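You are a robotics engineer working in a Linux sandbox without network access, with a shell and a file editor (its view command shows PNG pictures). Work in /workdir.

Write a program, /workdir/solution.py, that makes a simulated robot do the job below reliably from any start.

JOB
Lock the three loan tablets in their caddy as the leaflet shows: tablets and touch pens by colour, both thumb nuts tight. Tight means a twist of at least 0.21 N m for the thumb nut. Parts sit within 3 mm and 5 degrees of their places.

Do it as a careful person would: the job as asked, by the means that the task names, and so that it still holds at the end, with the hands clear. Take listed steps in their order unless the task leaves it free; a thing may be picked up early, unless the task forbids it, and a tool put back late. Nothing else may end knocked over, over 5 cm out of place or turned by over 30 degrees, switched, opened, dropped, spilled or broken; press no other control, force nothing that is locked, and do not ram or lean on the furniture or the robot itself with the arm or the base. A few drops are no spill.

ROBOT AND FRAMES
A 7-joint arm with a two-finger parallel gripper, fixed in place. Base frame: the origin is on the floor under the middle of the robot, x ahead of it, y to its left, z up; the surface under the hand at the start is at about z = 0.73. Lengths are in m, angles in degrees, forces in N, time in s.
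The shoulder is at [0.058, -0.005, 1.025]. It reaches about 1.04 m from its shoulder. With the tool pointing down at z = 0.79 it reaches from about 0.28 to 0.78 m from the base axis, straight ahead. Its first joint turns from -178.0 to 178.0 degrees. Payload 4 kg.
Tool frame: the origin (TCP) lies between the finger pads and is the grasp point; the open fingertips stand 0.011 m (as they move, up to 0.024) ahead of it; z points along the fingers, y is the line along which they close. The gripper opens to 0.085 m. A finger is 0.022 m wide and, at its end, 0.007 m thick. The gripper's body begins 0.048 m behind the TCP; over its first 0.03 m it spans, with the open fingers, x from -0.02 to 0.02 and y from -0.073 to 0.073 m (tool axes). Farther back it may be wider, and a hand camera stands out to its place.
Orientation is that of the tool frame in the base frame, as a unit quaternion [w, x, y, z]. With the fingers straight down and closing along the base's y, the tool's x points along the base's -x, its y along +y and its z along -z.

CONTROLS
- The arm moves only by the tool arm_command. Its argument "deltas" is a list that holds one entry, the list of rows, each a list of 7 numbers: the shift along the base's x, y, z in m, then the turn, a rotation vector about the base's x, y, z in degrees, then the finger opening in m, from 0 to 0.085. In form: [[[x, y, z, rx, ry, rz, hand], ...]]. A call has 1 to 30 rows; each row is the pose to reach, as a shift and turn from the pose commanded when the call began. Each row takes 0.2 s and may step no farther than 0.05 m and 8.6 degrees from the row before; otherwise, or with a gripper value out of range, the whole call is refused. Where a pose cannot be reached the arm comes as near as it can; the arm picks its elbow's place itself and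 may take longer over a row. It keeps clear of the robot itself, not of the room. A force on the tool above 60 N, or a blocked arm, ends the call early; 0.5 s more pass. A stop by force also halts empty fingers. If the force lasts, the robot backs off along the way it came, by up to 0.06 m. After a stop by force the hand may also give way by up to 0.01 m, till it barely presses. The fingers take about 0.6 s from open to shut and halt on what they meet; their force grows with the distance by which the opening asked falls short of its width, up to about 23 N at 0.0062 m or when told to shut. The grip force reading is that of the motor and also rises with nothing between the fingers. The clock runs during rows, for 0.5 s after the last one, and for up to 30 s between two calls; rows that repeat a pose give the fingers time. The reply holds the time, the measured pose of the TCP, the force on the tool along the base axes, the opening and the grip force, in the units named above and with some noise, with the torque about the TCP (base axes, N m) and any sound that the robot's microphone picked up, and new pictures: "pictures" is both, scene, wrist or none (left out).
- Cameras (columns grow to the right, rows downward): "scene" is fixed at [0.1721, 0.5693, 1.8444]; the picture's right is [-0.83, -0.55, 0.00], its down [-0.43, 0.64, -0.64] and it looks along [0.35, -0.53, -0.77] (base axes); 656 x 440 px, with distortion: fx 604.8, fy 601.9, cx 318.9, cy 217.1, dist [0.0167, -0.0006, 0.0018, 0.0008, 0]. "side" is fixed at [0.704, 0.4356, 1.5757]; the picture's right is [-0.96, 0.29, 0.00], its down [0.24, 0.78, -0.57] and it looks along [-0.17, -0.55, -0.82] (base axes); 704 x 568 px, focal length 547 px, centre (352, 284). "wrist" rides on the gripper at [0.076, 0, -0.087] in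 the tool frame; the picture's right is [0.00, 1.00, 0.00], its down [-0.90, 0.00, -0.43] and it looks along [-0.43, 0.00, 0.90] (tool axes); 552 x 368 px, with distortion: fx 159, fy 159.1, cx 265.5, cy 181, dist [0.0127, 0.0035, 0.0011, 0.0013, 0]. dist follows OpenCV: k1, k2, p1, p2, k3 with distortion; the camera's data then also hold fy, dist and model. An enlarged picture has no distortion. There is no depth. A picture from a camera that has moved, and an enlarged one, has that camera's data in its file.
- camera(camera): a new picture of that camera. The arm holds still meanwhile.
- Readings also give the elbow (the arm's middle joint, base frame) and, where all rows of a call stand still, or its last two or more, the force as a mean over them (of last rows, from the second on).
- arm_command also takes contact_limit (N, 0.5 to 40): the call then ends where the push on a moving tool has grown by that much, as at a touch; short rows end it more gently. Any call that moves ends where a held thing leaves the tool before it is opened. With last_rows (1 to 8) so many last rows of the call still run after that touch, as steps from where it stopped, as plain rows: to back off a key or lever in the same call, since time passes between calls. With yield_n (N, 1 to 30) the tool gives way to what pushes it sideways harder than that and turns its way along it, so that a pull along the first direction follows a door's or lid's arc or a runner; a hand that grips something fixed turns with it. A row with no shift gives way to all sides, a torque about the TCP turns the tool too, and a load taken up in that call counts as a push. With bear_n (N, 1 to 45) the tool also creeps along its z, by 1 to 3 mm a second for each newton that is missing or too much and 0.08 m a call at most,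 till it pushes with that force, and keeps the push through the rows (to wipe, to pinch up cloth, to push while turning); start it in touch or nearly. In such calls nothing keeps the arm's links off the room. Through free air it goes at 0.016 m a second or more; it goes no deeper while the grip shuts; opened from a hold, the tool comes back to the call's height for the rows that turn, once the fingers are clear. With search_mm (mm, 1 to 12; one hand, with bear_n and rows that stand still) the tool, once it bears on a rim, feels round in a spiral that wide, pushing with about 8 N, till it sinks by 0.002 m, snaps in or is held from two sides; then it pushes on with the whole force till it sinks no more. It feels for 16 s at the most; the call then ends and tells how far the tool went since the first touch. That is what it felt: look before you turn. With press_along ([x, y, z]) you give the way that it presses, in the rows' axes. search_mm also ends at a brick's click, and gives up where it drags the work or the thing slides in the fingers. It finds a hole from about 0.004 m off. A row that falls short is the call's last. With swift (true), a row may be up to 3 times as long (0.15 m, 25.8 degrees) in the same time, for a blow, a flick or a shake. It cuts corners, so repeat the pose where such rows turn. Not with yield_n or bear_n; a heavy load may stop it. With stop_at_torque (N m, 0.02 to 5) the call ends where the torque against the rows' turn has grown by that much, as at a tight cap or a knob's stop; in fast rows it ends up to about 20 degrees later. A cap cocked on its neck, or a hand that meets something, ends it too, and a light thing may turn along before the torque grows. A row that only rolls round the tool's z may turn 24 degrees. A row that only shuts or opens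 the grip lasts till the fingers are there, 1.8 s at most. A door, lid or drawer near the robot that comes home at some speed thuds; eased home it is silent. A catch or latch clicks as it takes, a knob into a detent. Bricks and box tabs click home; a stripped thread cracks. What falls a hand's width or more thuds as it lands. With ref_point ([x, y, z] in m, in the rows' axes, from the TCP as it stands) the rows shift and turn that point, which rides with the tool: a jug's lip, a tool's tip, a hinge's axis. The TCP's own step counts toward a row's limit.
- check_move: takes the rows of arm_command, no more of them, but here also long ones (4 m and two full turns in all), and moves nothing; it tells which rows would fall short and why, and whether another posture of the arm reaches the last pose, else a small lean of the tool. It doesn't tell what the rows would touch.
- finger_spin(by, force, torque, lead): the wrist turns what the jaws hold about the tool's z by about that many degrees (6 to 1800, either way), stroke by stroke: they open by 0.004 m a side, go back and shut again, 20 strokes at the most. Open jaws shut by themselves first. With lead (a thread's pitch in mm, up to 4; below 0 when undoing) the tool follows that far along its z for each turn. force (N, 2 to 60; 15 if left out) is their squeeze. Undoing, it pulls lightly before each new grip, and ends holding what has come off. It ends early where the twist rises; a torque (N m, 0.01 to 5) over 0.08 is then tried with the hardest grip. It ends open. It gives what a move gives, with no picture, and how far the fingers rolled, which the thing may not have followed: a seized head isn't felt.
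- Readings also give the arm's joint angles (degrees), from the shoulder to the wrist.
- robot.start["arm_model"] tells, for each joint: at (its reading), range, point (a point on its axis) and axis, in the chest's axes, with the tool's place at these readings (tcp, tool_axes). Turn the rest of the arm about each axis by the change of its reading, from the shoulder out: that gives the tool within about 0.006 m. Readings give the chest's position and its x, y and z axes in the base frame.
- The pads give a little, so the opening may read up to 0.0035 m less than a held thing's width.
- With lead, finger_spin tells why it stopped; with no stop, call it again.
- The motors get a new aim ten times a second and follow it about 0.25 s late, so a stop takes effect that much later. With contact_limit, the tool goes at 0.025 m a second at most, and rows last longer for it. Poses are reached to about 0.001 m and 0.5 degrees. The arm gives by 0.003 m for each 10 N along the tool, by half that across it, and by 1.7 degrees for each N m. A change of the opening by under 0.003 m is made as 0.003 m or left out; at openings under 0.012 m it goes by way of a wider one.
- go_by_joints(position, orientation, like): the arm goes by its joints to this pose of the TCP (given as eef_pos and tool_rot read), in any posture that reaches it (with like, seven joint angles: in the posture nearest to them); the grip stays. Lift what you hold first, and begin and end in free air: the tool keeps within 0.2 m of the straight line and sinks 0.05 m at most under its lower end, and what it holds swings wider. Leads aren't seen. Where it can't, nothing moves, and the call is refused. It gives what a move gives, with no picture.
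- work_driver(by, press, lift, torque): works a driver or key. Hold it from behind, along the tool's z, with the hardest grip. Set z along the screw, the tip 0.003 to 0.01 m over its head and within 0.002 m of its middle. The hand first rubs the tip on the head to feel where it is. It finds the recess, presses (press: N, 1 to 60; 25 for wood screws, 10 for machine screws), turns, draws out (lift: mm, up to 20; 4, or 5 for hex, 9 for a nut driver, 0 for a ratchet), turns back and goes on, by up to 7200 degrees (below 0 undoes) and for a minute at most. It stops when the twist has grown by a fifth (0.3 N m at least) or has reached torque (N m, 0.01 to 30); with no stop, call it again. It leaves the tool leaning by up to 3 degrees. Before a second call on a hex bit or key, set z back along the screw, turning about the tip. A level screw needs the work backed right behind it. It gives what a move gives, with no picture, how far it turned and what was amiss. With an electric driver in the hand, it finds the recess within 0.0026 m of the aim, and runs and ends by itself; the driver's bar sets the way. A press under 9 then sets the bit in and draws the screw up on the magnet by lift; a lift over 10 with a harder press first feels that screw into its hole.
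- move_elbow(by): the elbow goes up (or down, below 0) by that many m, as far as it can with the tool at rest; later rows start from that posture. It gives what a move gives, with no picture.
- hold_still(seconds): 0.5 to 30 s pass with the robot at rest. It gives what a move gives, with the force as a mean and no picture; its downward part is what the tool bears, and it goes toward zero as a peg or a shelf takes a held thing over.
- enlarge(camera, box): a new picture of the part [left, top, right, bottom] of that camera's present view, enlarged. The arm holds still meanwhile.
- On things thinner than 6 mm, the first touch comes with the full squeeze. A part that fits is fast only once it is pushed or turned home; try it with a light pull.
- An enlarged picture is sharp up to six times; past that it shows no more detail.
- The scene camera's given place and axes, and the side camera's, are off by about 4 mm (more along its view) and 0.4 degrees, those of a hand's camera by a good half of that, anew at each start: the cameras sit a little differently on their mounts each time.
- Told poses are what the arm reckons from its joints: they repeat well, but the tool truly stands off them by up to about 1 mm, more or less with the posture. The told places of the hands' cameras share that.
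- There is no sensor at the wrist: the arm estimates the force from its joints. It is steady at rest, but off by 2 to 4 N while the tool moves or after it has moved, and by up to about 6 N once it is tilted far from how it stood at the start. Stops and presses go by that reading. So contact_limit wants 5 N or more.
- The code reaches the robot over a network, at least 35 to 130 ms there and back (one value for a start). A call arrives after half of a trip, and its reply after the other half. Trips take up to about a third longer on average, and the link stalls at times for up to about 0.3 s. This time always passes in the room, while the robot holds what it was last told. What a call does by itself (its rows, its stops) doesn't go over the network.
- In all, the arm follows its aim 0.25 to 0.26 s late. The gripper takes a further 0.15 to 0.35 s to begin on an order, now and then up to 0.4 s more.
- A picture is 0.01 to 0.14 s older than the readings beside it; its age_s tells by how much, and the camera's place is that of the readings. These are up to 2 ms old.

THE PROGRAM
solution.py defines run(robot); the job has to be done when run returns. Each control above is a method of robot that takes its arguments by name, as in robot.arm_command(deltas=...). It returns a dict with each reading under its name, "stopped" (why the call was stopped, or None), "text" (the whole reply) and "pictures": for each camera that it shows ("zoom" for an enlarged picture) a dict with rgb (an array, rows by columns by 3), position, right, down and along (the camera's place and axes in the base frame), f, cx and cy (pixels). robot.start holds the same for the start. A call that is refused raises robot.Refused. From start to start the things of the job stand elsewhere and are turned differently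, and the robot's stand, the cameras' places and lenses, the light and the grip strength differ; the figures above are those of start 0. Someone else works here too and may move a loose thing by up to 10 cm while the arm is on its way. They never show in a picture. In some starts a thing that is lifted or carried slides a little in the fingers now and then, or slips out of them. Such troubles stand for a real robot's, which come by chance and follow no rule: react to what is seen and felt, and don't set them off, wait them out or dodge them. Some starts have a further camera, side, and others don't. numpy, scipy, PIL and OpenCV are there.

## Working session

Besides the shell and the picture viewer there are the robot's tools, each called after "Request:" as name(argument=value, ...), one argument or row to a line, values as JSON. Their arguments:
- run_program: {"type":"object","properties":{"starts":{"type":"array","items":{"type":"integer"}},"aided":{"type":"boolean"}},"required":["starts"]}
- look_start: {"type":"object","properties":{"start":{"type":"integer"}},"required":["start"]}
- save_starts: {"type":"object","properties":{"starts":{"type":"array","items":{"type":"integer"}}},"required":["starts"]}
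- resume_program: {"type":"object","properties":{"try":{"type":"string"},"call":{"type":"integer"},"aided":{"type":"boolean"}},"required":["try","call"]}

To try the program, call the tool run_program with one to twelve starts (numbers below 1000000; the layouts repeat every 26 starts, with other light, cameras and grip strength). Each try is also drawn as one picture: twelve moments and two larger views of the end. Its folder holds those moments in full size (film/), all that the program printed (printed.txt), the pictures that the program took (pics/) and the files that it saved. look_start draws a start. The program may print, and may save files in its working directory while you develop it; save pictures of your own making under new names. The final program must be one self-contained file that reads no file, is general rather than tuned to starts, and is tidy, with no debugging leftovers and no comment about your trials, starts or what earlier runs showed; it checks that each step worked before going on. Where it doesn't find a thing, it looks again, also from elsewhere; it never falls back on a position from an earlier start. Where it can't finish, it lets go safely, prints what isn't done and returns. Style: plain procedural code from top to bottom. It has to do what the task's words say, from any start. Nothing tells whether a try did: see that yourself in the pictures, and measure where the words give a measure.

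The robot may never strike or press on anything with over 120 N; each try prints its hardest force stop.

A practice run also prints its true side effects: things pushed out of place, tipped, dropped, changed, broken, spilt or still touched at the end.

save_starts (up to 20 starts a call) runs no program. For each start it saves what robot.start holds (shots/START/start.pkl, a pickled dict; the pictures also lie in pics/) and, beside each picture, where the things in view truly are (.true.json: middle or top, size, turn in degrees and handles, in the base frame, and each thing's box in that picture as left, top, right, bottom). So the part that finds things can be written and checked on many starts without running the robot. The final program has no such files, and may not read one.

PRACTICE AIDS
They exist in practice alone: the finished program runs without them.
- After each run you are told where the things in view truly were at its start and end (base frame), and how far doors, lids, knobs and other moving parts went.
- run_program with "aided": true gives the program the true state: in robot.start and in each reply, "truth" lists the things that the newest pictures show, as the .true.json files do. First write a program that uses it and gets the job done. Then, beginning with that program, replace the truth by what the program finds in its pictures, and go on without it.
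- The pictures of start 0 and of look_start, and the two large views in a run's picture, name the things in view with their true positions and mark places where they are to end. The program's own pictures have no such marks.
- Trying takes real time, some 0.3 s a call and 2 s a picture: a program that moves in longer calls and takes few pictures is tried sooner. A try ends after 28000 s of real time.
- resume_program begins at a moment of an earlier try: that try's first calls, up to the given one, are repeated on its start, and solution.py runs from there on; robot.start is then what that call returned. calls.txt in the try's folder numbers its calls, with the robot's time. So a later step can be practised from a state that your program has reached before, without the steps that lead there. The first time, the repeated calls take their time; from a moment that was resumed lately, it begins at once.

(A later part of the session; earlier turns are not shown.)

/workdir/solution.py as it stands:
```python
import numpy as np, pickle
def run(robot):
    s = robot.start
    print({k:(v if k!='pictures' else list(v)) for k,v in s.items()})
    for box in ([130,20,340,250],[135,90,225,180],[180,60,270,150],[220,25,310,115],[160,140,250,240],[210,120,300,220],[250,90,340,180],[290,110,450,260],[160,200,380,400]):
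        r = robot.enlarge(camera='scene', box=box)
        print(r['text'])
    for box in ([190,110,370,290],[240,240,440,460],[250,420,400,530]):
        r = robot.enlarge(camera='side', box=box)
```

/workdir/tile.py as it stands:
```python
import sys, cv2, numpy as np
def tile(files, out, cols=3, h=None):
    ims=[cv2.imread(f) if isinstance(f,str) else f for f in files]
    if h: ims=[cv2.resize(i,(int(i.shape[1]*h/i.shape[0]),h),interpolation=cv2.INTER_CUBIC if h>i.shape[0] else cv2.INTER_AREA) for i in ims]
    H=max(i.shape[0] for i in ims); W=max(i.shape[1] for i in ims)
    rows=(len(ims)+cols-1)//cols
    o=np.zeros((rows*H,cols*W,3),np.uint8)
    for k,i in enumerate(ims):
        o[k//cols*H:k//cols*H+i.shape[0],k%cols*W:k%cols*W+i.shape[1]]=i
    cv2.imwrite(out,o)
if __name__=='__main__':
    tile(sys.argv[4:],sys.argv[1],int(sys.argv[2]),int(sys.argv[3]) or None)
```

```bash
cd /workdir && python3 tile.py pics/t.png 3 0 $(for i in 1 2 3 4 5 6 7 8 9 10 11 12; do echo shots/$i/pics/000_scene.png; done); ls shots/*/pics | head -40; cat > lay.py <<'EOF'
import json,pickle,glob,os,numpy as np
for i in range(26):
    if not os.path.exists(f'shots/{i}'): continue
    s=pickle.load(open(f'shots/{i}/start.pkl','rb'))
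    T={}
    for f in glob.glob(f'shots/{i}/pics/*.true.json'):
        for t in json.load(open(f))['things']:
            T[(t['name'],tuple(t['centre']))]=t
    print(i,s['eef_pos'],s['tool_rot'],list(s['pictures']),'chest',s['chest position'],np.round(s['pictures']['scene']['position'],2),s['pictures']['scene']['rgb'].shape,round(s['pictures']['scene']['f']),s['pictures']['wrist']['rgb'].shape,round(s['pictures']['wrist']['f']))
    for n in ['caddy base','loan tablet','divider','touch pen','lock bar','spacer sleeve','thumb nut']:
        print('   ',n,[(*t['centre'],t['yaw']) for k,t in T.items() if k[0]==n],[t['size'] for k,t in T.items() if k[0]==n][:1])
EOF
python3 lay.py
```

```text
shots/0/pics:
000_scene.json
000_scene.png
000_scene.true.json
000_side.json
000_side.png
000_side.true.json
000_wrist.json
000_wrist.png
000_wrist.true.json

shots/1/pics:
000_scene.json
000_scene.png
000_scene.true.json
000_side.json
000_side.png
000_side.true.json
000_wrist.json
000_wrist.png
000_wrist.true.json

shots/10/pics:
000_scene.json
000_scene.png
000_scene.true.json
000_side.json
000_side.png
000_side.true.json
000_wrist.json
000_wrist.png
000_wrist.true.json

shots/11/pics:
000_scene.json
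000_scene.png
000_scene.true.json
000_side.json
000_side.png
000_side.true.json
0 [0.4681, -0.2768, 1.0287] [0.001, 0.0, 1.0, 0.0] ['scene', 'wrist', 'side'] chest [-0.0, -0.0, 1.0248] [0.17 0.57 1.84] (440, 656, 3) 605 (368, 552, 3) 159
    caddy base [(0.627, -0.327, 0.815, -90.0)] [[0.208, 0.264, 0.169]]
    loan tablet [(0.605, -0.017, 0.803, -90.0), (0.605, 0.015, 0.803, -90.0), (0.605, 0.048, 0.803, -90.0)] [[0.007, 0.213, 0.138]]
    divider [(0.605, 0.08, 0.776, -90.0), (0.605, 0.107, 0.776, -90.0), (0.605, 0.134, 0.776, -90.0), (0.605, 0.161, 0.776, -90.0)] [[0.004, 0.16, 0.085]]
    touch pen [(0.63, 0.22, 0.789, -90.0), (0.67, 0.22, 0.789, -90.0), (0.71, 0.22, 0.789, -90.0)] [[0.009, 0.009, 0.11]]
    lock bar [(0.652, -0.162, 0.736, 9.0)] [[0.204, 0.024, 0.012]]
    spacer sleeve [(0.744, 0.222, 0.748, 137.0), (0.739, 0.18, 0.748, -32.0)] [[0.018, 0.018, 0.036]]
    thumb nut [(0.429, -0.193, 0.737, 105.0), (0.445, -0.104, 0.737, -85.0)] [[0.03, 0.03, 0.014]]
1 [0.4993, 0.0937, 0.9987] [0.0, 0.0, 1.0, 0.001] ['scene', 'wrist', 'side'] chest [0.0, -0.0, 1.025] [ 0.41 -0.8   1.52] (440, 656, 3) 418 (368, 552, 3) 159
    caddy base [(0.621, -0.505, 0.815, -97.0)] [[0.208, 0.264, 0.169]]
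    loan tablet [(0.605, -0.217, 0.803, -90.0), (0.605, -0.185, 0.803, -90.0), (0.605, -0.152, 0.803, -90.0)] [[0.007, 0.213, 0.138]]
    divider [(0.605, -0.12, 0.776, -90.0), (0.605, -0.093, 0.776, -90.0), (0.605, -0.066, 0.776, -90.0), (0.605, -0.039, 0.776, -90.0)] [[0.004, 0.16, 0.085]]
    touch pen [(0.63, 0.02, 0.789, -90.0), (0.67, 0.02, 0.789, -90.0), (0.71, 0.02, 0.789, -90.0)] [[0.009, 0.009, 0.11]]
    lock bar [(0.6, -0.359, 0.736, 0.0)] [[0.204, 0.024, 0.012]]
    spacer sleeve [(0.755, -0.121, 0.748, -16.0), (0.397, -0.068, 0.748, 136.0)] [[0.018, 0.018, 0.036]]
    thumb nut [(0.339, -0.388, 0.737, -131.0), (0.519, -0.293, 0.737, -78.0)] [[0.03, 0.03, 0.014]]
2 [0.3922, 0.3379, 1.0366] [0.0, 0.0, 1.0, 0.0] ['scene', 'wrist', 'side'] chest [-0.0, 0.0001, 1.0249] [ 0.04 -0.56  1.76] (440, 656, 3) 605 (368, 552, 3) 159
    caddy base [(0.606, -0.114, 0.815, -88.0)] [[0.208, 0.264, 0.169]]
    loan tablet [(0.605, 0.183, 0.803, -90.0), (0.605, 0.215, 0.803, -90.0), (0.605, 0.248, 0.803, -90.0)] [[0.007, 0.213, 0.138]]
    divider [(0.605, 0.28, 0.776, -90.0), (0.605, 0.307, 0.776, -90.0), (0.605, 0.334, 0.776, -90.0), (0.605, 0.361, 0.776, -90.0)] [[0.004, 0.16, 0.085]]
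    touch pen [(0.63, 0.42, 0.789, -90.0), (0.67, 0.42, 0.789, -90.0), (0.71, 0.42, 0.789, -90.0)] [[0.009, 0.009, 0.11]]
    lock bar [(0.659, 0.066, 0.736, 172.0)] [[0.204, 0.024, 0.012]]
    spacer sleeve [(0.565, 0.413, 0.748, -84.0), (0.463, 0.388, 0.748, 166.0)] [[0.018, 0.018, 0.036]]
    thumb nut [(0.302, 0.068, 0.737, 4.0), (0.433, 0.052, 0.737, -160.0)] [[0.03, 0.03, 0.014]]
3 [0.4137, 0.3061, 0.9837] [0.0, 0.0, 1.0, 0.0] ['scene', 'wrist', 'side'] chest [-0.0, -0.0, 1.0247] [0.36 0.69 1.52] (440, 656, 3) 492 (368, 552, 3) 159
    caddy base [(0.608, -0.114, 0.815, 82.0)] [[0.208, 0.264, 0.169]]
    loan tablet [(0.605, 0.183, 0.803, -90.0), (0.605, 0.215, 0.803, -90.0), (0.605, 0.248, 0.803, -90.0)] [[0.007, 0.213, 0.138]]
    divider [(0.605, 0.28, 0.776, -90.0), (0.605, 0.307, 0.776, -90.0), (0.605, 0.334, 0.776, -90.0), (0.605, 0.361, 0.776, -90.0)] [[0.004, 0.16, 0.085]]
    touch pen [(0.63, 0.42, 0.789, -90.0), (0.67, 0.42, 0.789, -90.0), (0.71, 0.42, 0.789, -90.0)] [[0.009, 0.009, 0.11]]
    lock bar [(0.459, 0.058, 0.736, -177.0)] [[0.204, 0.024, 0.012]]
    spacer sleeve [(0.441, 0.296, 0.748, -86.0), (0.745, 0.31, 0.748, -104.0)] [[0.018, 0.018, 0.036]]
    thumb nut [(0.317, 0.07, 0.737, -70.0), (0.588, 0.131, 0.737, 43.0)] [[0.03, 0.03, 0.014]]
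4 [0.3391, 0.31, 0.9893] [0.0, 0.002, 1.0, 0.0] ['scene', 'wrist', 'side'] chest [0.0, -0.0001, 1.0247] [-0.01 -0.59  1.73] (440, 656, 3) 605 (368, 552, 3) 159
    caddy base [(0.62, -0.118, 0.815, -88.0)] [[0.208, 0.264, 0.169]]
    loan tablet [(0.605, 0.183, 0.803, -90.0), (0.605, 0.215, 0.803, -90.0), (0.605, 0.248, 0.803, -90.0)] [[0.007, 0.213, 0.138]]
    divider [(0.605, 0.28, 0.776, -90.0), (0.605, 0.307, 0.776, -90.0), (0.605, 0.334, 0.776, -90.0), (0.605, 0.361, 0.776, -90.0)] [[0.004, 0.16, 0.085]]
    touch pen [(0.63, 0.42, 0.789, -90.0), (0.67, 0.42, 0.789, -90.0), (0.71, 0.42, 0.789, -90.0)] [[0.009, 0.009, 0.11]]
    lock bar [(0.612, 0.034, 0.736, 2.0)] [[0.204, 0.024, 0.012]]
    spacer sleeve [(0.502, 0.077, 0.748, 164.0), (0.55, 0.087, 0.748, 37.0)] [[0.018, 0.018, 0.036]]
    thumb nut [(0.45, 0.079, 0.737, -114.0), (0.437, 0.026, 0.737, 175.0)] [[0.03, 0.03, 0.014]]
5 [0.4594, -0.022, 1.0411] [0.0, 0.0, 1.0, 0.0] ['scene', 'wrist', 'side'] chest [-0.0, -0.0, 1.0246] [0.14 0.47 1.6 ] (440, 656, 3) 476 (368, 552, 3) 159
    caddy base [(0.67, -0.181, 0.815, -96.0)] [[0.208, 0.264, 0.169]]
    loan tablet [(0.655, 0.133, 0.803, -90.0), (0.655, 0.165, 0.803, -90.0), (0.655, 0.198, 0.803, -90.0)] [[0.007, 0.213, 0.138]]
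    divider [(0.655, 0.23, 0.776, -90.0), (0.655, 0.257, 0.776, -90.0), (0.655, 0.284, 0.776, -90.0), (0.655, 0.311, 0.776, -90.0)] [[0.004, 0.16, 0.085]]
    touch pen [(0.68, 0.37, 0.789, -90.0), (0.72, 0.37, 0.789, -90.0), (0.76, 0.37, 0.789, -90.0)] [[0.009, 0.009, 0.11]]
    lock bar [(0.634, -0.015, 0.736, 6.0)] [[0.204, 0.024, 0.012]]
    spacer sleeve [(0.419, 0.176, 0.748, 153.0), (0.469, 0.157, 0.748, 76.0)] [[0.018, 0.018, 0.036]]
    thumb nut [(0.542, 0.07, 0.737, -138.0), (0.616, 0.091, 0.737, -73.0)] [[0.03, 0.03, 0.014]]
6 [0.5347, 0.2649, 0.9908] [0.0, 0.0, 1.0, 0.0] ['scene', 'wrist', 'side'] chest [0.0002, -0.0001, 1.0249] [-0.08  0.74  1.64] (440, 656, 3) 605 (368, 552, 3) 159
    caddy base [(0.565, -0.172, 0.815, -92.0)] [[0.208, 0.264, 0.169]]
    loan tablet [(0.605, 0.133, 0.803, -90.0), (0.605, 0.165, 0.803, -90.0), (0.605, 0.198, 0.803, -90.0)] [[0.007, 0.213, 0.138]]
    divider [(0.605, 0.23, 0.776, -90.0), (0.605, 0.257, 0.776, -90.0), (0.605, 0.284, 0.776, -90.0), (0.605, 0.311, 0.776, -90.0)] [[0.004, 0.16, 0.085]]
    touch pen [(0.63, 0.37, 0.789, -90.0), (0.67, 0.37, 0.789, -90.0), (0.71, 0.37, 0.789, -90.0)] [[0.009, 0.009, 0.11]]
    lock bar [(0.654, 0.028, 0.736, -20.0)] [[0.204, 0.024, 0.012]]
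    spacer sleeve [(0.743, 0.212, 0.748, 162.0), (0.377, 0.19, 0.748, -103.0)] [[0.018, 0.018, 0.036]]
    thumb nut [(0.418, 0.105, 0.737, -11.0), (0.467, -0.011, 0.737, -33.0)] [[0.03, 0.03, 0.014]]
7 [0.4335, 0.1513, 1.0785] [0.0, 0.0, 1.0, 0.0] ['scene', 'wrist', 'side'] chest [0.0, 0.0002, 1.0249] [-0.23  0.42  1.35] (440, 656, 3) 605 (368, 552, 3) 159
    caddy base [(0.706, 0.265, 0.815, -36.0)] [[0.208, 0.264, 0.169]]
    loan tablet [(0.511, 0.486, 0.803, -45.0), (0.488, 0.509, 0.803, -45.0), (0.465, 0.532, 0.803, -45.0)] [[0.007, 0.213, 0.138]]
    divider [(0.442, 0.555, 0.776, -45.0), (0.423, 0.574, 0.776, -45.0), (0.404, 0.593, 0.776, -45.0), (0.385, 0.612, 0.776, -45.0)] [[0.004, 0.16, 0.085]]
    touch pen [(0.361, 0.672, 0.789, -45.0), (0.389, 0.7, 0.789, -45.0), (0.417, 0.728, 0.789, -45.0)] [[0.009, 0.009, 0.11]]
    lock bar [(0.616, 0.415, 0.736, 38.0)] [[0.204, 0.024, 0.012]]
    spacer sleeve [(0.377, 0.435, 0.748, -61.0), (0.413, 0.388, 0.748, 16.0)] [[0.018, 0.018, 0.036]]
    thumb nut [(0.535, 0.167, 0.737, -76.0), (0.461, 0.319, 0.737, -165.0)] [[0.03, 0.03, 0.014]]
8 [0.3678, -0.2757, 1.0327] [0.0, 0.0, 1.0, 0.0] ['scene', 'wrist', 'side'] chest [0.0, -0.0, 1.025] [0.19 0.55 1.51] (440, 656, 3) 516 (368, 552, 3) 159
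    caddy base [(0.649, -0.213, 0.815, -86.0)] [[0.208, 0.264, 0.169]]
    loan tablet [(0.655, 0.083, 0.803, -90.0), (0.655, 0.115, 0.803, -90.0), (0.655, 0.148, 0.803, -90.0)] [[0.007, 0.213, 0.138]]
    divider [(0.655, 0.18, 0.776, -90.0), (0.655, 0.207, 0.776, -90.0), (0.655, 0.234, 0.776, -90.0), (0.655, 0.261, 0.776, -90.0)] [[0.004, 0.16, 0.085]]
    touch pen [(0.68, 0.32, 0.789, -90.0), (0.72, 0.32, 0.789, -90.0), (0.76, 0.32, 0.789, -90.0)] [[0.009, 0.009, 0.11]]
    lock bar [(0.627, -0.049, 0.736, -6.0)] [[0.204, 0.024, 0.012]]
    spacer sleeve [(0.452, 0.151, 0.748, -150.0), (0.549, 0.311, 0.748, -166.0)] [[0.018, 0.018, 0.036]]
    thumb nut [(0.538, 0.037, 0.737, 14.0), (0.59, 0.031, 0.737, -87.0)] [[0.03, 0.03, 0.014]]
9 [0.2848, 0.3631, 1.0319] [0.0, 0.0, 1.0, 0.0] ['scene', 'wrist', 'side'] chest [-0.0001, 0.0, 1.0248] [0.31 0.54 1.61] (440, 656, 3) 487 (368, 552, 3) 159
    caddy base [(0.649, -0.155, 0.815, -92.0)] [[0.208, 0.264, 0.169]]
    loan tablet [(0.655, 0.133, 0.803, -90.0), (0.655, 0.165, 0.803, -90.0), (0.655, 0.198, 0.803, -90.0)] [[0.007, 0.213, 0.138]]
    divider [(0.655, 0.23, 0.776, -90.0), (0.655, 0.257, 0.776, -90.0), (0.655, 0.284, 0.776, -90.0), (0.655, 0.311, 0.776, -90.0)] [[0.004, 0.16, 0.085]]
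    touch pen [(0.68, 0.37, 0.789, -90.0), (0.72, 0.37, 0.789, -90.0), (0.76, 0.37, 0.789, -90.0)] [[0.009, 0.009, 0.11]]
    lock bar [(0.632, 0.019, 0.736, 0.0)] [[0.204, 0.024, 0.012]]
    spacer sleeve [(0.609, 0.338, 0.748, 140.0), (0.457, 0.168, 0.748, -69.0)] [[0.018, 0.018, 0.036]]
    thumb nut [(0.465, -0.013, 0.737, 20.0), (0.516, 0.071, 0.737, -84.0)] [[0.03, 0.03, 0.014]]
10 [0.203, 0.4126, 1.0095] [0.0, 0.0, 1.0, 0.0] ['scene', 'wrist', 'side'] chest [-0.0002, -0.0002, 1.0249] [0.37 0.28 1.77] (440, 656, 3) 430 (368, 552, 3) 159
    caddy base [(0.68, 0.251, 0.815, -66.0)] [[0.208, 0.264, 0.169]]
    loan tablet [(0.511, 0.486, 0.803, -45.0), (0.488, 0.509, 0.803, -45.0), (0.465, 0.532, 0.803, -45.0)] [[0.007, 0.213, 0.138]]
    divider [(0.442, 0.555, 0.776, -45.0), (0.423, 0.574, 0.776, -45.0), (0.404, 0.593, 0.776, -45.0), (0.385, 0.612, 0.776, -45.0)] [[0.004, 0.16, 0.085]]
    touch pen [(0.361, 0.672, 0.789, -45.0), (0.389, 0.7, 0.789, -45.0), (0.417, 0.728, 0.789, -45.0)] [[0.009, 0.009, 0.11]]
    lock bar [(0.585, 0.416, 0.736, 47.0)] [[0.204, 0.024, 0.012]]
    spacer sleeve [(0.356, 0.399, 0.748, -151.0), (0.327, 0.446, 0.748, 137.0)] [[0.018, 0.018, 0.036]]
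    thumb nut [(0.39, 0.244, 0.737, 142.0), (0.513, 0.427, 0.737, 55.0)] [[0.03, 0.03, 0.014]]
11 [0.4367, -0.1444, 1.0487] [0.001, 0.0, 1.0, 0.0] ['scene', 'wrist', 'side'] chest [0.0, 0.0, 1.0248] [-0.22  0.86  1.61] (440, 656, 3) 605 (368, 552, 3) 159
    caddy base [(0.557, -0.118, 0.815, -97.0)] [[0.208, 0.264, 0.169]]
    loan tablet [(0.605, 0.183, 0.803, -90.0), (0.605, 0.215, 0.803, -90.0), (0.605, 0.248, 0.803, -90.0)] [[0.007, 0.213, 0.138]]
    divider [(0.605, 0.28, 0.776, -90.0), (0.605, 0.307, 0.776, -90.0), (0.605, 0.334, 0.776, -90.0), (0.605, 0.361, 0.776, -90.0)] [[0.004, 0.16, 0.085]]
    touch pen [(0.63, 0.42, 0.789, -90.0), (0.67, 0.42, 0.789, -90.0), (0.71, 0.42, 0.789, -90.0)] [[0.009, 0.009, 0.11]]
    lock bar [(0.537, 0.037, 0.736, 3.0)] [[0.204, 0.024, 0.012]]
    spacer sleeve [(0.365, -0.049, 0.748, -28.0), (0.441, 0.336, 0.748, -55.0)] [[0.018, 0.018, 0.036]]
    thumb nut [(0.357, 0.034, 0.737, -124.0), (0.673, 0.058, 0.737, 5.0)] [[0.03, 0.03, 0.014]]
12 [0.2977, 0.3629, 1.0114] [0.0, 0.0, 1.0, 0.0] ['scene', 'wrist', 'side'] chest [0.0001, 0.0001, 1.0249] [-0.34 -0.75  2.04] (440, 656, 3) 605 (368, 552, 3) 159
    caddy base [(0.529, -0.148, 0.815, -92.0)] [[0.208, 0.264, 0.169]]
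    loan tablet [(0.605, 0.133, 0.803, -90.0), (0.605, 0.165, 0.803, -90.0), (0.605, 0.198, 0.803, -90.0)] [[0.007, 0.213, 0.138]]
    divider [(0.605, 0.23, 0.776, -90.0), (0.605, 0.257, 0.776, -90.0), (0.605, 0.284, 0.776, -90.0), (0.605, 0.311, 0.776, -90.0)] [[0.004, 0.16, 0.085]]
    touch pen [(0.63, 0.37, 0.789, -90.0), (0.67, 0.37, 0.789, -90.0), (0.71, 0.37, 0.789, -90.0)] [[0.009, 0.009, 0.11]]
    lock bar [(0.527, 0.004, 0.736, -2.0)] [[0.204, 0.024, 0.012]]
    spacer sleeve [(0.416, 0.306, 0.748, 99.0), (0.724, 0.011, 0.748, -133.0)] [[0.018, 0.018, 0.036]]
    thumb nut [(0.352, -0.005, 0.737, -142.0), (0.576, 0.074, 0.737, 155.0)] [[0.03, 0.03, 0.014]]
13 [0.4029, 0.3308, 1.0071] [0.0, -0.001, 1.0, 0.001] ['scene', 'wrist', 'side'] chest [0.0, -0.0002, 1.0248] [0.29 0.72 1.4 ] (440, 656, 3) 496 (368, 552, 3) 159
    caddy base [(0.656, -0.109, 0.815, -91.0)] [[0.208, 0.264, 0.169]]
    loan tablet [(0.655, 0.183, 0.803, -90.0), (0.655, 0.215, 0.803, -90.0), (0.655, 0.248, 0.803, -90.0)] [[0.007, 0.213, 0.138]]
    divider [(0.655, 0.28, 0.776, -90.0), (0.655, 0.307, 0.776, -90.0), (0.655, 0.334, 0.776, -90.0), (0.655, 0.361, 0.776, -90.0)] [[0.004, 0.16, 0.085]]
    touch pen [(0.68, 0.42, 0.789, -90.0), (0.72, 0.42, 0.789, -90.0), (0.76, 0.42, 0.789, -90.0)] [[0.009, 0.009, 0.11]]
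    lock bar [(0.703, 0.034, 0.736, 2.0)] [[0.204, 0.024, 0.012]]
    spacer sleeve [(0.605, 0.416, 0.748, 63.0), (0.614, 0.127, 0.748, -135.0)] [[0.018, 0.018, 0.036]]
    thumb nut [(0.529, 0.126, 0.737, 39.0), (0.536, 0.068, 0.737, -92.0)] [[0.03, 0.03, 0.014]]
14 [0.3062, 0.3433, 1.054] [0.0, 0.002, 1.0, 0.0] ['scene', 'wrist', 'side'] chest [0.0001, 0.0, 1.025] [0.34 0.67 1.48] (440, 656, 3) 542 (368, 552, 3) 159
    caddy base [(0.619, -0.227, 0.815, -85.0)] [[0.208, 0.264, 0.169]]
    loan tablet [(0.605, 0.083, 0.803, -90.0), (0.605, 0.115, 0.803, -90.0), (0.605, 0.148, 0.803, -90.0)] [[0.007, 0.213, 0.138]]
    divider [(0.605, 0.18, 0.776, -90.0), (0.605, 0.207, 0.776, -90.0), (0.605, 0.234, 0.776, -90.0), (0.605, 0.261, 0.776, -90.0)] [[0.004, 0.16, 0.085]]
    touch pen [(0.63, 0.32, 0.789, -90.0), (0.67, 0.32, 0.789, -90.0), (0.71, 0.32, 0.789, -90.0)] [[0.009, 0.009, 0.11]]
    lock bar [(0.347, -0.109, 0.736, -105.0)] [[0.204, 0.024, 0.012]]
    spacer sleeve [(0.46, 0.092, 0.748, 105.0), (0.76, 0.302, 0.748, -162.0)] [[0.018, 0.018, 0.036]]
    thumb nut [(0.431, -0.007, 0.737, 101.0), (0.615, -0.001, 0.737, 102.0)] [[0.03, 0.03, 0.014]]
15 [0.3638, -0.3244, 1.0479] [0.0, -0.001, 1.0, -0.001] ['scene', 'wrist', 'side'] chest [-0.0, -0.0001, 1.0248] [-0.02  0.27  1.35] (440, 656, 3) 605 (368, 552, 3) 159
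    caddy base [(0.525, -0.494, 0.815, -99.0)] [[0.208, 0.264, 0.169]]
    loan tablet [(0.605, -0.217, 0.803, -90.0), (0.605, -0.185, 0.803, -90.0), (0.605, -0.152, 0.803, -90.0)] [[0.007, 0.213, 0.138]]
    divider [(0.605, -0.12, 0.776, -90.0), (0.605, -0.093, 0.776, -90.0), (0.605, -0.066, 0.776, -90.0), (0.605, -0.039, 0.776, -90.0)] [[0.004, 0.16, 0.085]]
    touch pen [(0.63, 0.02, 0.789, -90.0), (0.67, 0.02, 0.789, -90.0), (0.71, 0.02, 0.789, -90.0)] [[0.009, 0.009, 0.11]]
    lock bar [(0.459, -0.325, 0.736, 5.0)] [[0.204, 0.024, 0.012]]
    spacer sleeve [(0.858, 0.036, 0.748, -175.0), (0.36, -0.156, 0.748, 80.0)] [[0.018, 0.018, 0.036]]
    thumb nut [(0.421, -0.237, 0.737, -68.0), (0.62, -0.312, 0.737, -21.0)] [[0.03, 0.03, 0.014]]
16 [0.4023, 0.3654, 0.9825] [0.001, 0.0, 1.0, 0.001] ['scene', 'wrist', 'side'] chest [0.0, -0.0, 1.0247] [ 0.08 -0.22  1.61] (440, 656, 3) 519 (368, 552, 3) 159
    caddy base [(0.586, -0.032, 0.815, -79.0)] [[0.208, 0.264, 0.169]]
    loan tablet [(0.605, 0.233, 0.803, -90.0), (0.605, 0.265, 0.803, -90.0), (0.605, 0.298, 0.803, -90.0)] [[0.007, 0.213, 0.138]]
    divider [(0.605, 0.33, 0.776, -90.0), (0.605, 0.357, 0.776, -90.0), (0.605, 0.384, 0.776, -90.0), (0.605, 0.411, 0.776, -90.0)] [[0.004, 0.16, 0.085]]
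    touch pen [(0.63, 0.47, 0.789, -90.0), (0.67, 0.47, 0.789, -90.0), (0.71, 0.47, 0.789, -90.0)] [[0.009, 0.009, 0.11]]
    lock bar [(0.607, 0.155, 0.736, -2.0)] [[0.204, 0.024, 0.012]]
    spacer sleeve [(0.362, 0.32, 0.748, -59.0), (0.595, 0.447, 0.748, 127.0)] [[0.018, 0.018, 0.036]]
    thumb nut [(0.426, 0.226, 0.737, 112.0), (0.395, 0.157, 0.737, -88.0)] [[0.03, 0.03, 0.014]]
17 [0.4687, -0.2752, 1.0149] [0.001, 0.0, 1.0, -0.001] ['scene', 'wrist', 'side'] chest [-0.0, 0.0, 1.0248] [0.21 0.54 1.57] (440, 656, 3) 430 (368, 552, 3) 159
    caddy base [(0.685, -0.126, 0.815, -90.0)] [[0.208, 0.264, 0.169]]
    loan tablet [(0.655, 0.133, 0.803, -90.0), (0.655, 0.165, 0.803, -90.0), (0.655, 0.198, 0.803, -90.0)] [[0.007, 0.213, 0.138]]
    divider [(0.655, 0.23, 0.776, -90.0), (0.655, 0.257, 0.776, -90.0), (0.655, 0.284, 0.776, -90.0), (0.655, 0.311, 0.776, -90.0)] [[0.004, 0.16, 0.085]]
    touch pen [(0.68, 0.37, 0.789, -90.0), (0.72, 0.37, 0.789, -90.0), (0.76, 0.37, 0.789, -90.0)] [[0.009, 0.009, 0.11]]
    lock bar [(0.393, -0.067, 0.736, -113.0)] [[0.204, 0.024, 0.012]]
    spacer sleeve [(0.427, 0.286, 0.748, -51.0), (0.576, 0.361, 0.748, -63.0)] [[0.018, 0.018, 0.036]]
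    thumb nut [(0.557, 0.015, 0.737, -100.0), (0.684, 0.078, 0.737, -6.0)] [[0.03, 0.03, 0.014]]
18 [0.1607, -0.4345, 0.9903] [0.0, 0.0, 1.0, 0.0] ['scene', 'wrist', 'side'] chest [0.0, -0.0001, 1.0249] [0.72 0.52 2.13] (440, 656, 3) 605 (368, 552, 3) 159
    caddy base [(0.267, -0.657, 0.815, -130.0)] [[0.208, 0.264, 0.169]]
    loan tablet [(0.487, -0.44, 0.803, -135.0), (0.51, -0.417, 0.803, -135.0), (0.532, -0.394, 0.803, -135.0)] [[0.007, 0.213, 0.138]]
    divider [(0.555, -0.371, 0.776, -135.0), (0.574, -0.352, 0.776, -135.0), (0.594, -0.333, 0.776, -135.0), (0.613, -0.314, 0.776, -135.0)] [[0.004, 0.16, 0.085]]
    touch pen [(0.672, -0.29, 0.789, -135.0), (0.7, -0.318, 0.789, -135.0), (0.728, -0.346, 0.789, -135.0)] [[0.009, 0.009, 0.11]]
    lock bar [(0.332, -0.502, 0.736, -50.0)] [[0.204, 0.024, 0.012]]
    spacer sleeve [(0.675, -0.476, 0.748, 174.0), (0.768, -0.484, 0.748, -100.0)] [[0.018, 0.018, 0.036]]
    thumb nut [(0.218, -0.335, 0.737, -102.0), (0.445, -0.528, 0.737, -124.0)] [[0.03, 0.03, 0.014]]
19 [0.3115, 0.3386, 1.0304] [0.0, 0.0, 1.0, 0.001] ['scene', 'wrist', 'side'] chest [0.0001, -0.0, 1.0249] [0.28 0.85 1.77] (440, 656, 3) 605 (368, 552, 3) 159
    caddy base [(0.629, -0.184, 0.815, -90.0)] [[0.208, 0.264, 0.169]]
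    loan tablet [(0.655, 0.133, 0.803, -90.0), (0.655, 0.165, 0.803, -90.0), (0.655, 0.198, 0.803, -90.0)] [[0.007, 0.213, 0.138]]
    divider [(0.655, 0.23, 0.776, -90.0), (0.655, 0.257, 0.776, -90.0), (0.655, 0.284, 0.776, -90.0), (0.655, 0.311, 0.776, -90.0)] [[0.004, 0.16, 0.085]]
    touch pen [(0.68, 0.37, 0.789, -90.0), (0.72, 0.37, 0.789, -90.0), (0.76, 0.37, 0.789, -90.0)] [[0.009, 0.009, 0.11]]
    lock bar [(0.683, -0.012, 0.736, -169.0)] [[0.204, 0.024, 0.012]]
    spacer sleeve [(0.573, 0.073, 0.748, 163.0), (0.413, 0.128, 0.748, -74.0)] [[0.018, 0.018, 0.036]]
    thumb nut [(0.485, -0.033, 0.737, -138.0), (0.504, 0.04, 0.737, -71.0)] [[0.03, 0.03, 0.014]]
20 [0.5403, 0.0581, 1.0065] [0.0, 0.0, 1.0, 0.0] ['scene', 'wrist', 'side'] chest [0.0001, -0.0001, 1.0249] [0.09 0.55 1.89] (440, 656, 3) 605 (368, 552, 3) 159
    caddy base [(0.61, -0.18, 0.815, -85.0)] [[0.208, 0.264, 0.169]]
    loan tablet [(0.655, 0.133, 0.803, -90.0), (0.655, 0.165, 0.803, -90.0), (0.655, 0.198, 0.803, -90.0)] [[0.007, 0.213, 0.138]]
    divider [(0.655, 0.23, 0.776, -90.0), (0.655, 0.257, 0.776, -90.0), (0.655, 0.284, 0.776, -90.0), (0.655, 0.311, 0.776, -90.0)] [[0.004, 0.16, 0.085]]
    touch pen [(0.68, 0.37, 0.789, -90.0), (0.72, 0.37, 0.789, -90.0), (0.76, 0.37, 0.789, -90.0)] [[0.009, 0.009, 0.11]]
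    lock bar [(0.698, 0.0, 0.736, 164.0)] [[0.204, 0.024, 0.012]]
    spacer sleeve [(0.546, 0.082, 0.748, -83.0), (0.807, 0.133, 0.748, -124.0)] [[0.018, 0.018, 0.036]]
    thumb nut [(0.378, -0.083, 0.737, -57.0), (0.65, 0.074, 0.737, 101.0)] [[0.03, 0.03, 0.014]]
21 [0.4294, 0.2393, 1.0848] [0.0, 0.0, 1.0, 0.0] ['scene', 'wrist', 'side'] chest [0.0001, -0.0002, 1.0248] [ 0.32 -0.12  1.72] (440, 656, 3) 428 (368, 552, 3) 159
    caddy base [(0.58, -0.17, 0.815, -91.0)] [[0.208, 0.264, 0.169]]
    loan tablet [(0.605, 0.133, 0.803, -90.0), (0.605, 0.165, 0.803, -90.0), (0.605, 0.198, 0.803, -90.0)] [[0.007, 0.213, 0.138]]
    divider [(0.605, 0.23, 0.776, -90.0), (0.605, 0.257, 0.776, -90.0), (0.605, 0.284, 0.776, -90.0), (0.605, 0.311, 0.776, -90.0)] [[0.004, 0.16, 0.085]]
    touch pen [(0.63, 0.37, 0.789, -90.0), (0.67, 0.37, 0.789, -90.0), (0.71, 0.37, 0.789, -90.0)] [[0.009, 0.009, 0.11]]
    lock bar [(0.608, 0.035, 0.736, -1.0)] [[0.204, 0.024, 0.012]]
    spacer sleeve [(0.559, 0.394, 0.748, -142.0), (0.435, 0.211, 0.748, 100.0)] [[0.018, 0.018, 0.036]]
    thumb nut [(0.412, 0.114, 0.737, 48.0), (0.514, -0.026, 0.737, -72.0)] [[0.03, 0.03, 0.014]]
22 [0.4581, -0.0412, 1.0509] [0.001, 0.001, 1.0, 0.0] ['scene', 'wrist', 'side'] chest [-0.0002, 0.0, 1.0249] [-0.14  0.59  2.  ] (440, 656, 3) 605 (368, 552, 3) 159
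    caddy base [(0.591, -0.489, 0.815, -93.0)] [[0.208, 0.264, 0.169]]
    loan tablet [(0.605, -0.217, 0.803, -90.0), (0.605, -0.185, 0.803, -90.0), (0.605, -0.152, 0.803, -90.0)] [[0.007, 0.213, 0.138]]
    divider [(0.605, -0.12, 0.776, -90.0), (0.605, -0.093, 0.776, -90.0), (0.605, -0.066, 0.776, -90.0), (0.605, -0.039, 0.776, -90.0)] [[0.004, 0.16, 0.085]]
    touch pen [(0.63, 0.02, 0.789, -90.0), (0.67, 0.02, 0.789, -90.0), (0.71, 0.02, 0.789, -90.0)] [[0.009, 0.009, 0.11]]
    lock bar [(0.643, -0.349, 0.736, -180.0)] [[0.204, 0.024, 0.012]]
    spacer sleeve [(0.772, -0.056, 0.748, -27.0), (0.747, -0.097, 0.748, -163.0)] [[0.018, 0.018, 0.036]]
    thumb nut [(0.371, -0.42, 0.737, 27.0), (0.442, -0.324, 0.737, -81.0)] [[0.03, 0.03, 0.014]]
23 [0.5392, -0.0677, 1.0156] [0.0, 0.0, 1.0, 0.001] ['scene', 'wrist', 'side'] chest [0.0001, 0.0001, 1.0248] [0.04 0.7  1.44] (440, 656, 3) 562 (368, 552, 3) 159
    caddy base [(0.54, -0.167, 0.815, -90.0)] [[0.208, 0.264, 0.169]]
    loan tablet [(0.605, 0.133, 0.803, -90.0), (0.605, 0.165, 0.803, -90.0), (0.605, 0.198, 0.803, -90.0)] [[0.007, 0.213, 0.138]]
    divider [(0.605, 0.23, 0.776, -90.0), (0.605, 0.257, 0.776, -90.0), (0.605, 0.284, 0.776, -90.0), (0.605, 0.311, 0.776, -90.0)] [[0.004, 0.16, 0.085]]
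    touch pen [(0.63, 0.37, 0.789, -90.0), (0.67, 0.37, 0.789, -90.0), (0.71, 0.37, 0.789, -90.0)] [[0.009, 0.009, 0.11]]
    lock bar [(0.639, -0.002, 0.736, 9.0)] [[0.204, 0.024, 0.012]]
    spacer sleeve [(0.363, 0.293, 0.748, -54.0), (0.813, 0.34, 0.748, -77.0)] [[0.018, 0.018, 0.036]]
    thumb nut [(0.308, 0.062, 0.737, 41.0), (0.456, 0.069, 0.737, 96.0)] [[0.03, 0.03, 0.014]]
24 [0.5401, -0.138, 0.9782] [0.0, 0.001, 1.0, 0.0] ['scene', 'wrist', 'side'] chest [0.0002, 0.0001, 1.0249] [0.33 0.67 1.54] (440, 656, 3) 507 (368, 552, 3) 159
    caddy base [(0.592, -0.098, 0.815, -105.0)] [[0.208, 0.264, 0.169]]
    loan tablet [(0.605, 0.183, 0.803, -90.0), (0.605, 0.215, 0.803, -90.0), (0.605, 0.248, 0.803, -90.0)] [[0.007, 0.213, 0.138]]
    divider [(0.605, 0.28, 0.776, -90.0), (0.605, 0.307, 0.776, -90.0), (0.605, 0.334, 0.776, -90.0), (0.605, 0.361, 0.776, -90.0)] [[0.004, 0.16, 0.085]]
    touch pen [(0.63, 0.42, 0.789, -90.0), (0.67, 0.42, 0.789, -90.0), (0.71, 0.42, 0.789, -90.0)] [[0.009, 0.009, 0.11]]
    lock bar [(0.747, 0.168, 0.736, 95.0)] [[0.204, 0.024, 0.012]]
    spacer sleeve [(0.423, 0.33, 0.748, -36.0), (0.577, 0.389, 0.748, 28.0)] [[0.018, 0.018, 0.036]]
    thumb nut [(0.442, 0.121, 0.737, 90.0), (0.507, 0.075, 0.737, -85.0)] [[0.03, 0.03, 0.014]]
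25 [0.4552, 0.0274, 1.0218] [0.0, -0.001, 1.0, 0.0] ['scene', 'wrist', 'side'] chest [0.0, -0.0, 1.0249] [0.31 0.66 1.83] (440, 656, 3) 605 (368, 552, 3) 159
    caddy base [(0.647, -0.187, 0.815, -90.0)] [[0.208, 0.264, 0.169]]
    loan tablet [(0.655, 0.083, 0.803, -90.0), (0.655, 0.115, 0.803, -90.0), (0.655, 0.148, 0.803, -90.0)] [[0.007, 0.213, 0.138]]
    divider [(0.655, 0.18, 0.776, -90.0), (0.655, 0.207, 0.776, -90.0), (0.655, 0.234, 0.776, -90.0), (0.655, 0.261, 0.776, -90.0)] [[0.004, 0.16, 0.085]]
    touch pen [(0.68, 0.32, 0.789, -90.0), (0.72, 0.32, 0.789, -90.0), (0.76, 0.32, 0.789, -90.0)] [[0.009, 0.009, 0.11]]
    lock bar [(0.41, -0.054, 0.736, 80.0)] [[0.204, 0.024, 0.012]]
    spacer sleeve [(0.72, 0.006, 0.748, -81.0), (0.813, 0.165, 0.748, -37.0)] [[0.018, 0.018, 0.036]]
    thumb nut [(0.555, 0.018, 0.737, 5.0), (0.58, -0.046, 0.737, 98.0)] [[0.03, 0.03, 0.014]]
```

View /workdir/pics/t.png

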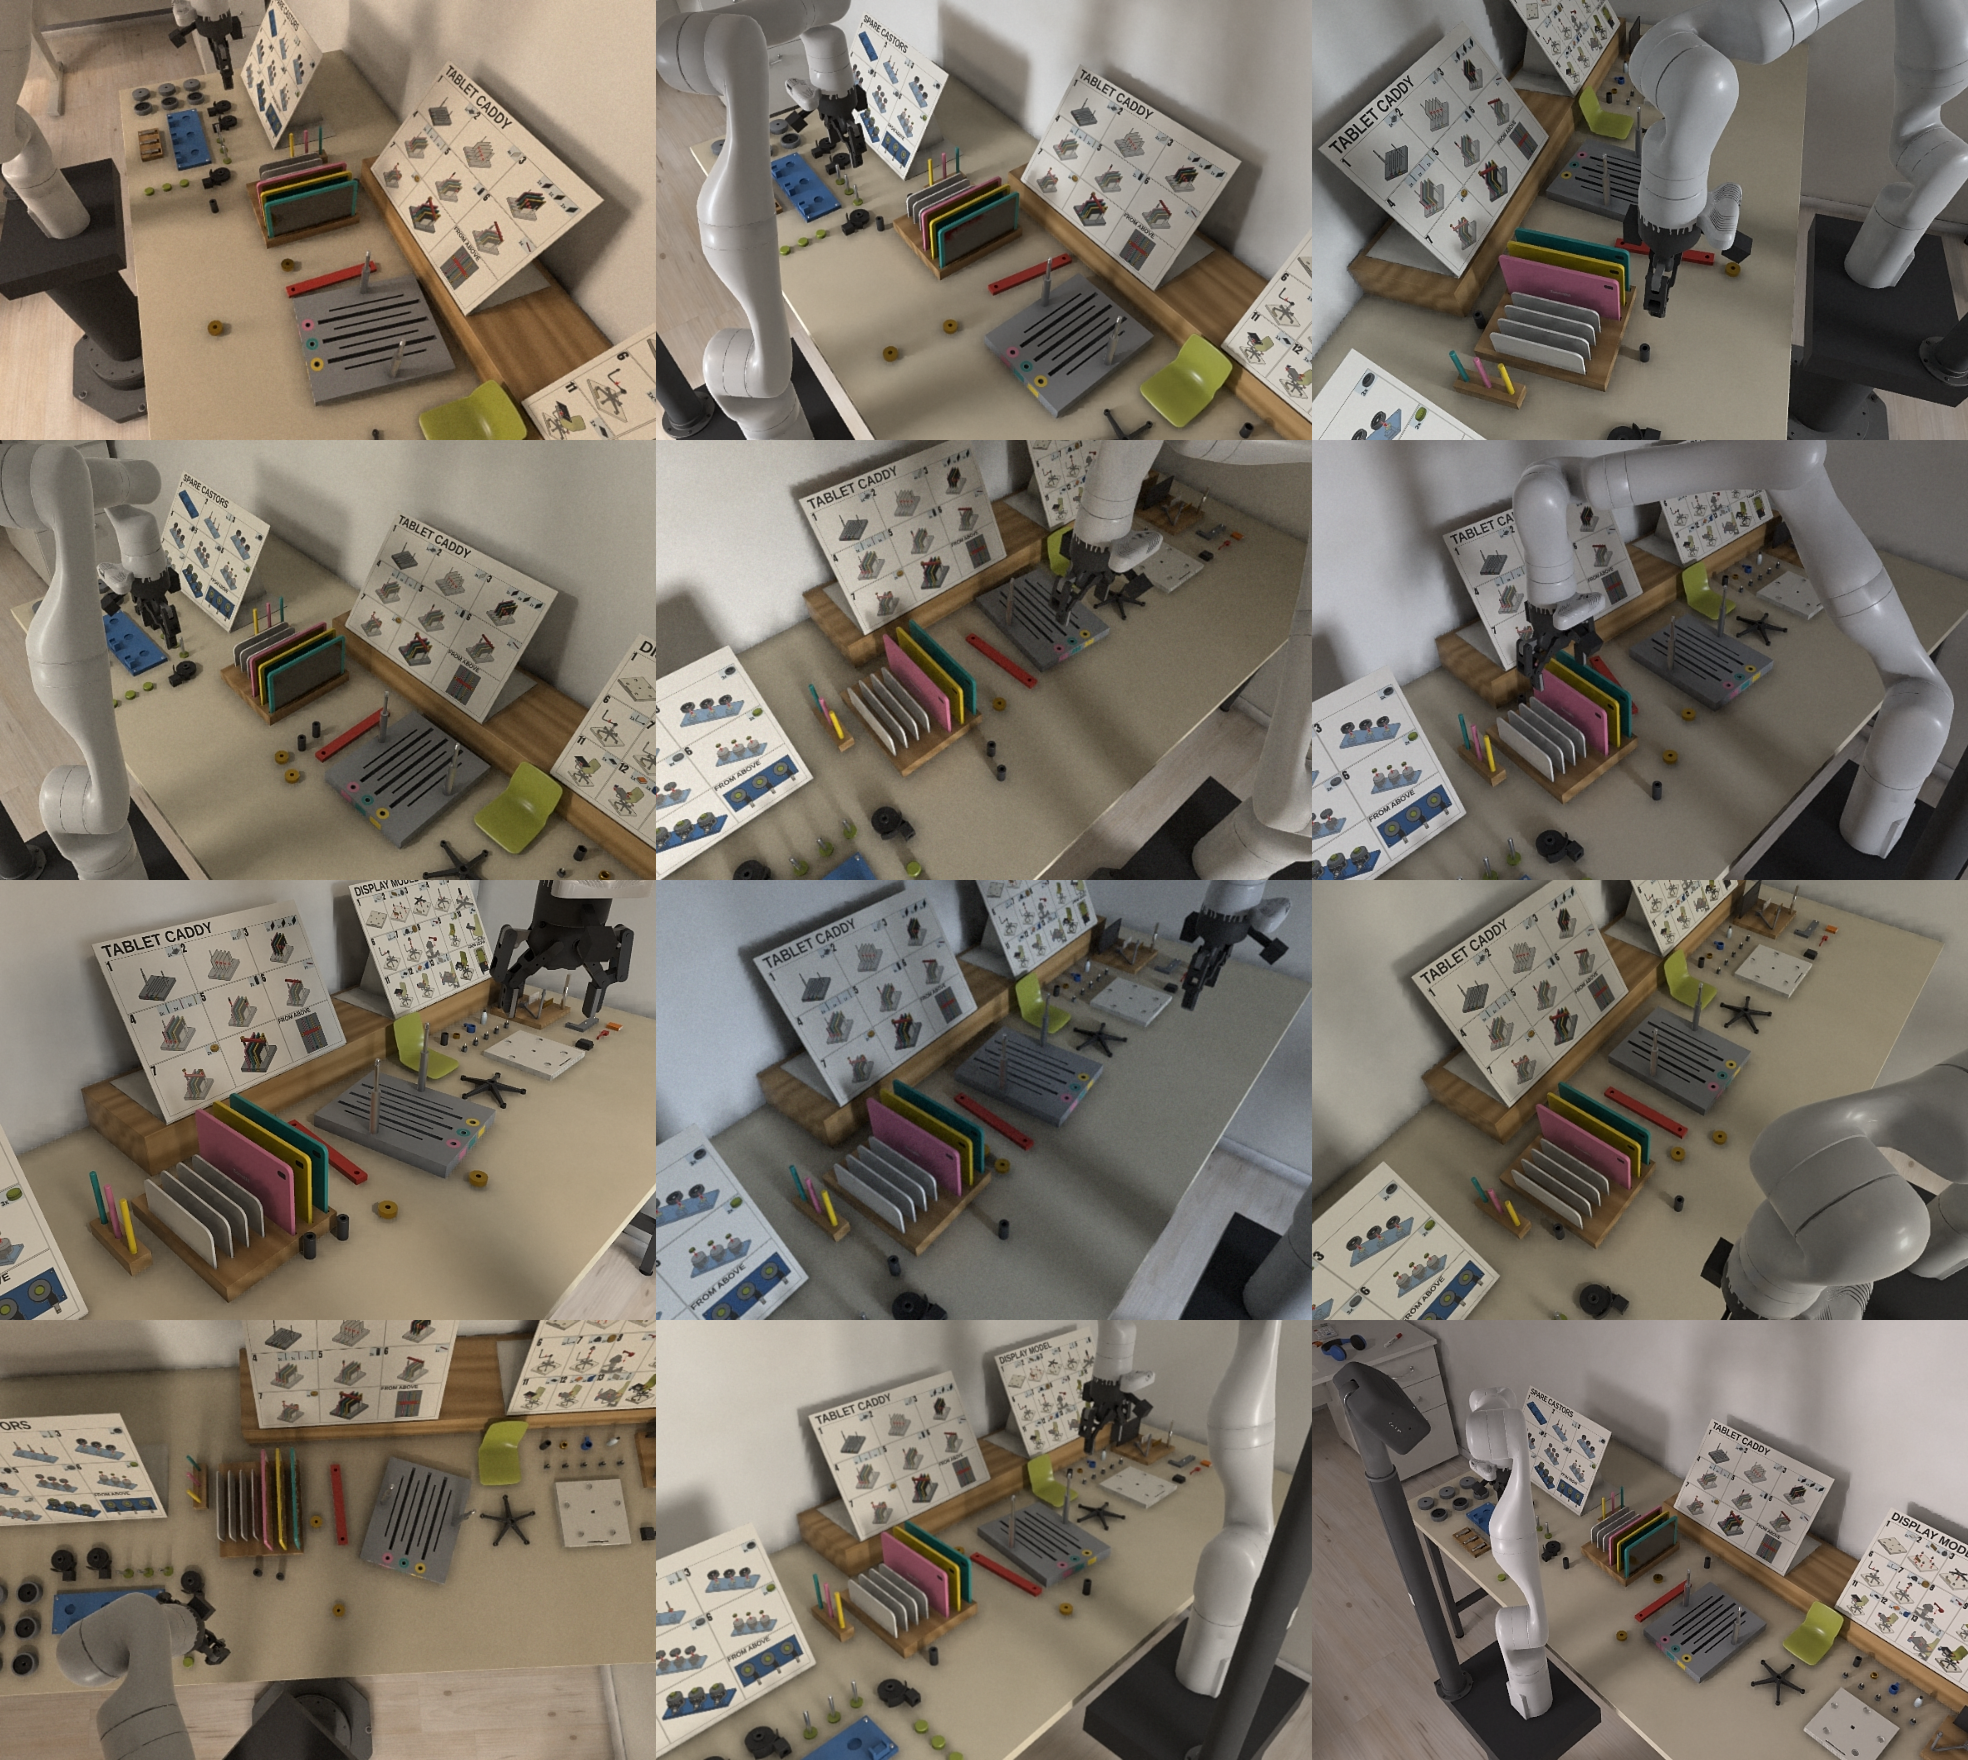

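```bash
cd /workdir
cat > lib0.py <<'EOF'
import numpy as np, cv2, pickle
from scipy.spatial.transform import Rotation as Rot
np.set_printoptions(precision=4, suppress=True, linewidth=160)
DOWN=np.array([[-1.,0,0],[0,1,0],[0,0,-1]])
def rz(a): return Rot.from_euler('z',a,degrees=True).as_matrix()
def ry(a): return Rot.from_euler('y',a,degrees=True).as_matrix()
def rx(a): return Rot.from_euler('x',a,degrees=True).as_matrix()
def ori(yaw,tilt=0): return rz(yaw)@ry(-tilt)@DOWN
class A: pass
def take(r):
    A.r=r; A.p=np.array(r['eef_pos']); q=r['tool_rot']; A.R=Rot.from_quat([q[1],q[2],q[3],q[0]]).as_matrix(); return r
def init(robot,g=0.085):
    A.robot=robot; take(robot.start); A.g=g
def move(p=None,R=None,g=None,step=0.03,astep=7,hold=0,**kw):
    p=A.p if p is None else np.array(p,float); R=A.R if R is None else R
    if g is not None: A.g=g
    d=p-A.p; w=Rot.from_matrix(R@A.R.T).as_rotvec(degrees=True)
    n=int(max(1,np.ceil(np.linalg.norm(d)/step),np.ceil(np.linalg.norm(w)/astep)))
    k=int(np.ceil((n+hold)/30)); m=int(np.ceil(n/k))
    for j in range(k):
        rows=[[*(d/k*(i+1)/m),*(w/k*(i+1)/m),A.g] for i in range(m)]
        if j==k-1: rows+=[rows[-1]]*min(hold,30-m)
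        r=take(A.robot.arm_command(deltas=[[list(map(float,x)) for x in rows]],**kw))
        if r['stopped']: print('STOP',r['stopped']); break
    return r
def show(tag=''):
    r=A.r; print(tag,'t',r['clock'],'p',A.p,'F',r['ft_force'],'T',r['ft_torque'],'gap',r['finger_gap'],r['finger_force'],'q',r['joint angles'])
def proj(c,P):
    v=np.array(P)-c['position']; z=v@np.array(c['along'])
    return np.stack([c['cx']+c['f']*(v@np.array(c['right']))/z,c['cy']+c.get('fy',c['f'])*(v@np.array(c['down']))/z],-1)
def zoom(cam,P,size):
    c=A.robot.start['pictures'][cam] if cam!='wrist' else A.robot.camera(camera='wrist')['pictures']['wrist']
    H,W=c['rgb'].shape[:2]
    u=proj(c,P); h=size*c['f']/((np.array(P)-c['position'])@np.array(c['along']))/2; w=h*W/H
    b=[max(0,u[0]-w),max(0,u[1]-h),min(W,u[0]+w),min(H,u[1]+h)]
    return A.robot.enlarge(camera=cam,box=[int(x) for x in b])['pictures']['zoom']
EOF
cat > mk.sh <<'EOF'
cat lib0.py $1 > solution.py
EOF
cat > e1.py <<'EOF'
def run(robot):
    init(robot)
    import os; print(os.getcwd(), [k for k in robot.start['pictures']['wrist']])
    move([0.45,-0.05,0.95],ori(73),g=0.0); show(); print(A.r['text'])
    zoom('side',A.p+[0,0,0.04],0.2); zoom('scene',A.p+[0,0,0.04],0.2)
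    robot.camera(camera='wrist')
    move(g=0.02,hold=3); show()
    zoom('side',A.p+[0,0,0.04],0.2)
    robot.camera(camera='wrist')
    robot.enlarge(camera='wrist',box=[200,180,340,273])
    move([0.55,-0.327,0.96],ori(0,0),g=0.085); show()
    robot.camera(camera='wrist')
    move([0.60,-0.327,0.96],ori(0,-25),g=0.085); show()
    robot.camera(camera='wrist')
    for P,s in (([0.627,-0.327,0.755],0.3),([0.52,-0.327,0.755],0.1),([0.627,-0.237,0.89],0.05)):
        zoom('wrist',P,s)
EOF
sh mk.sh e1.py
```

```text
(no output)
```

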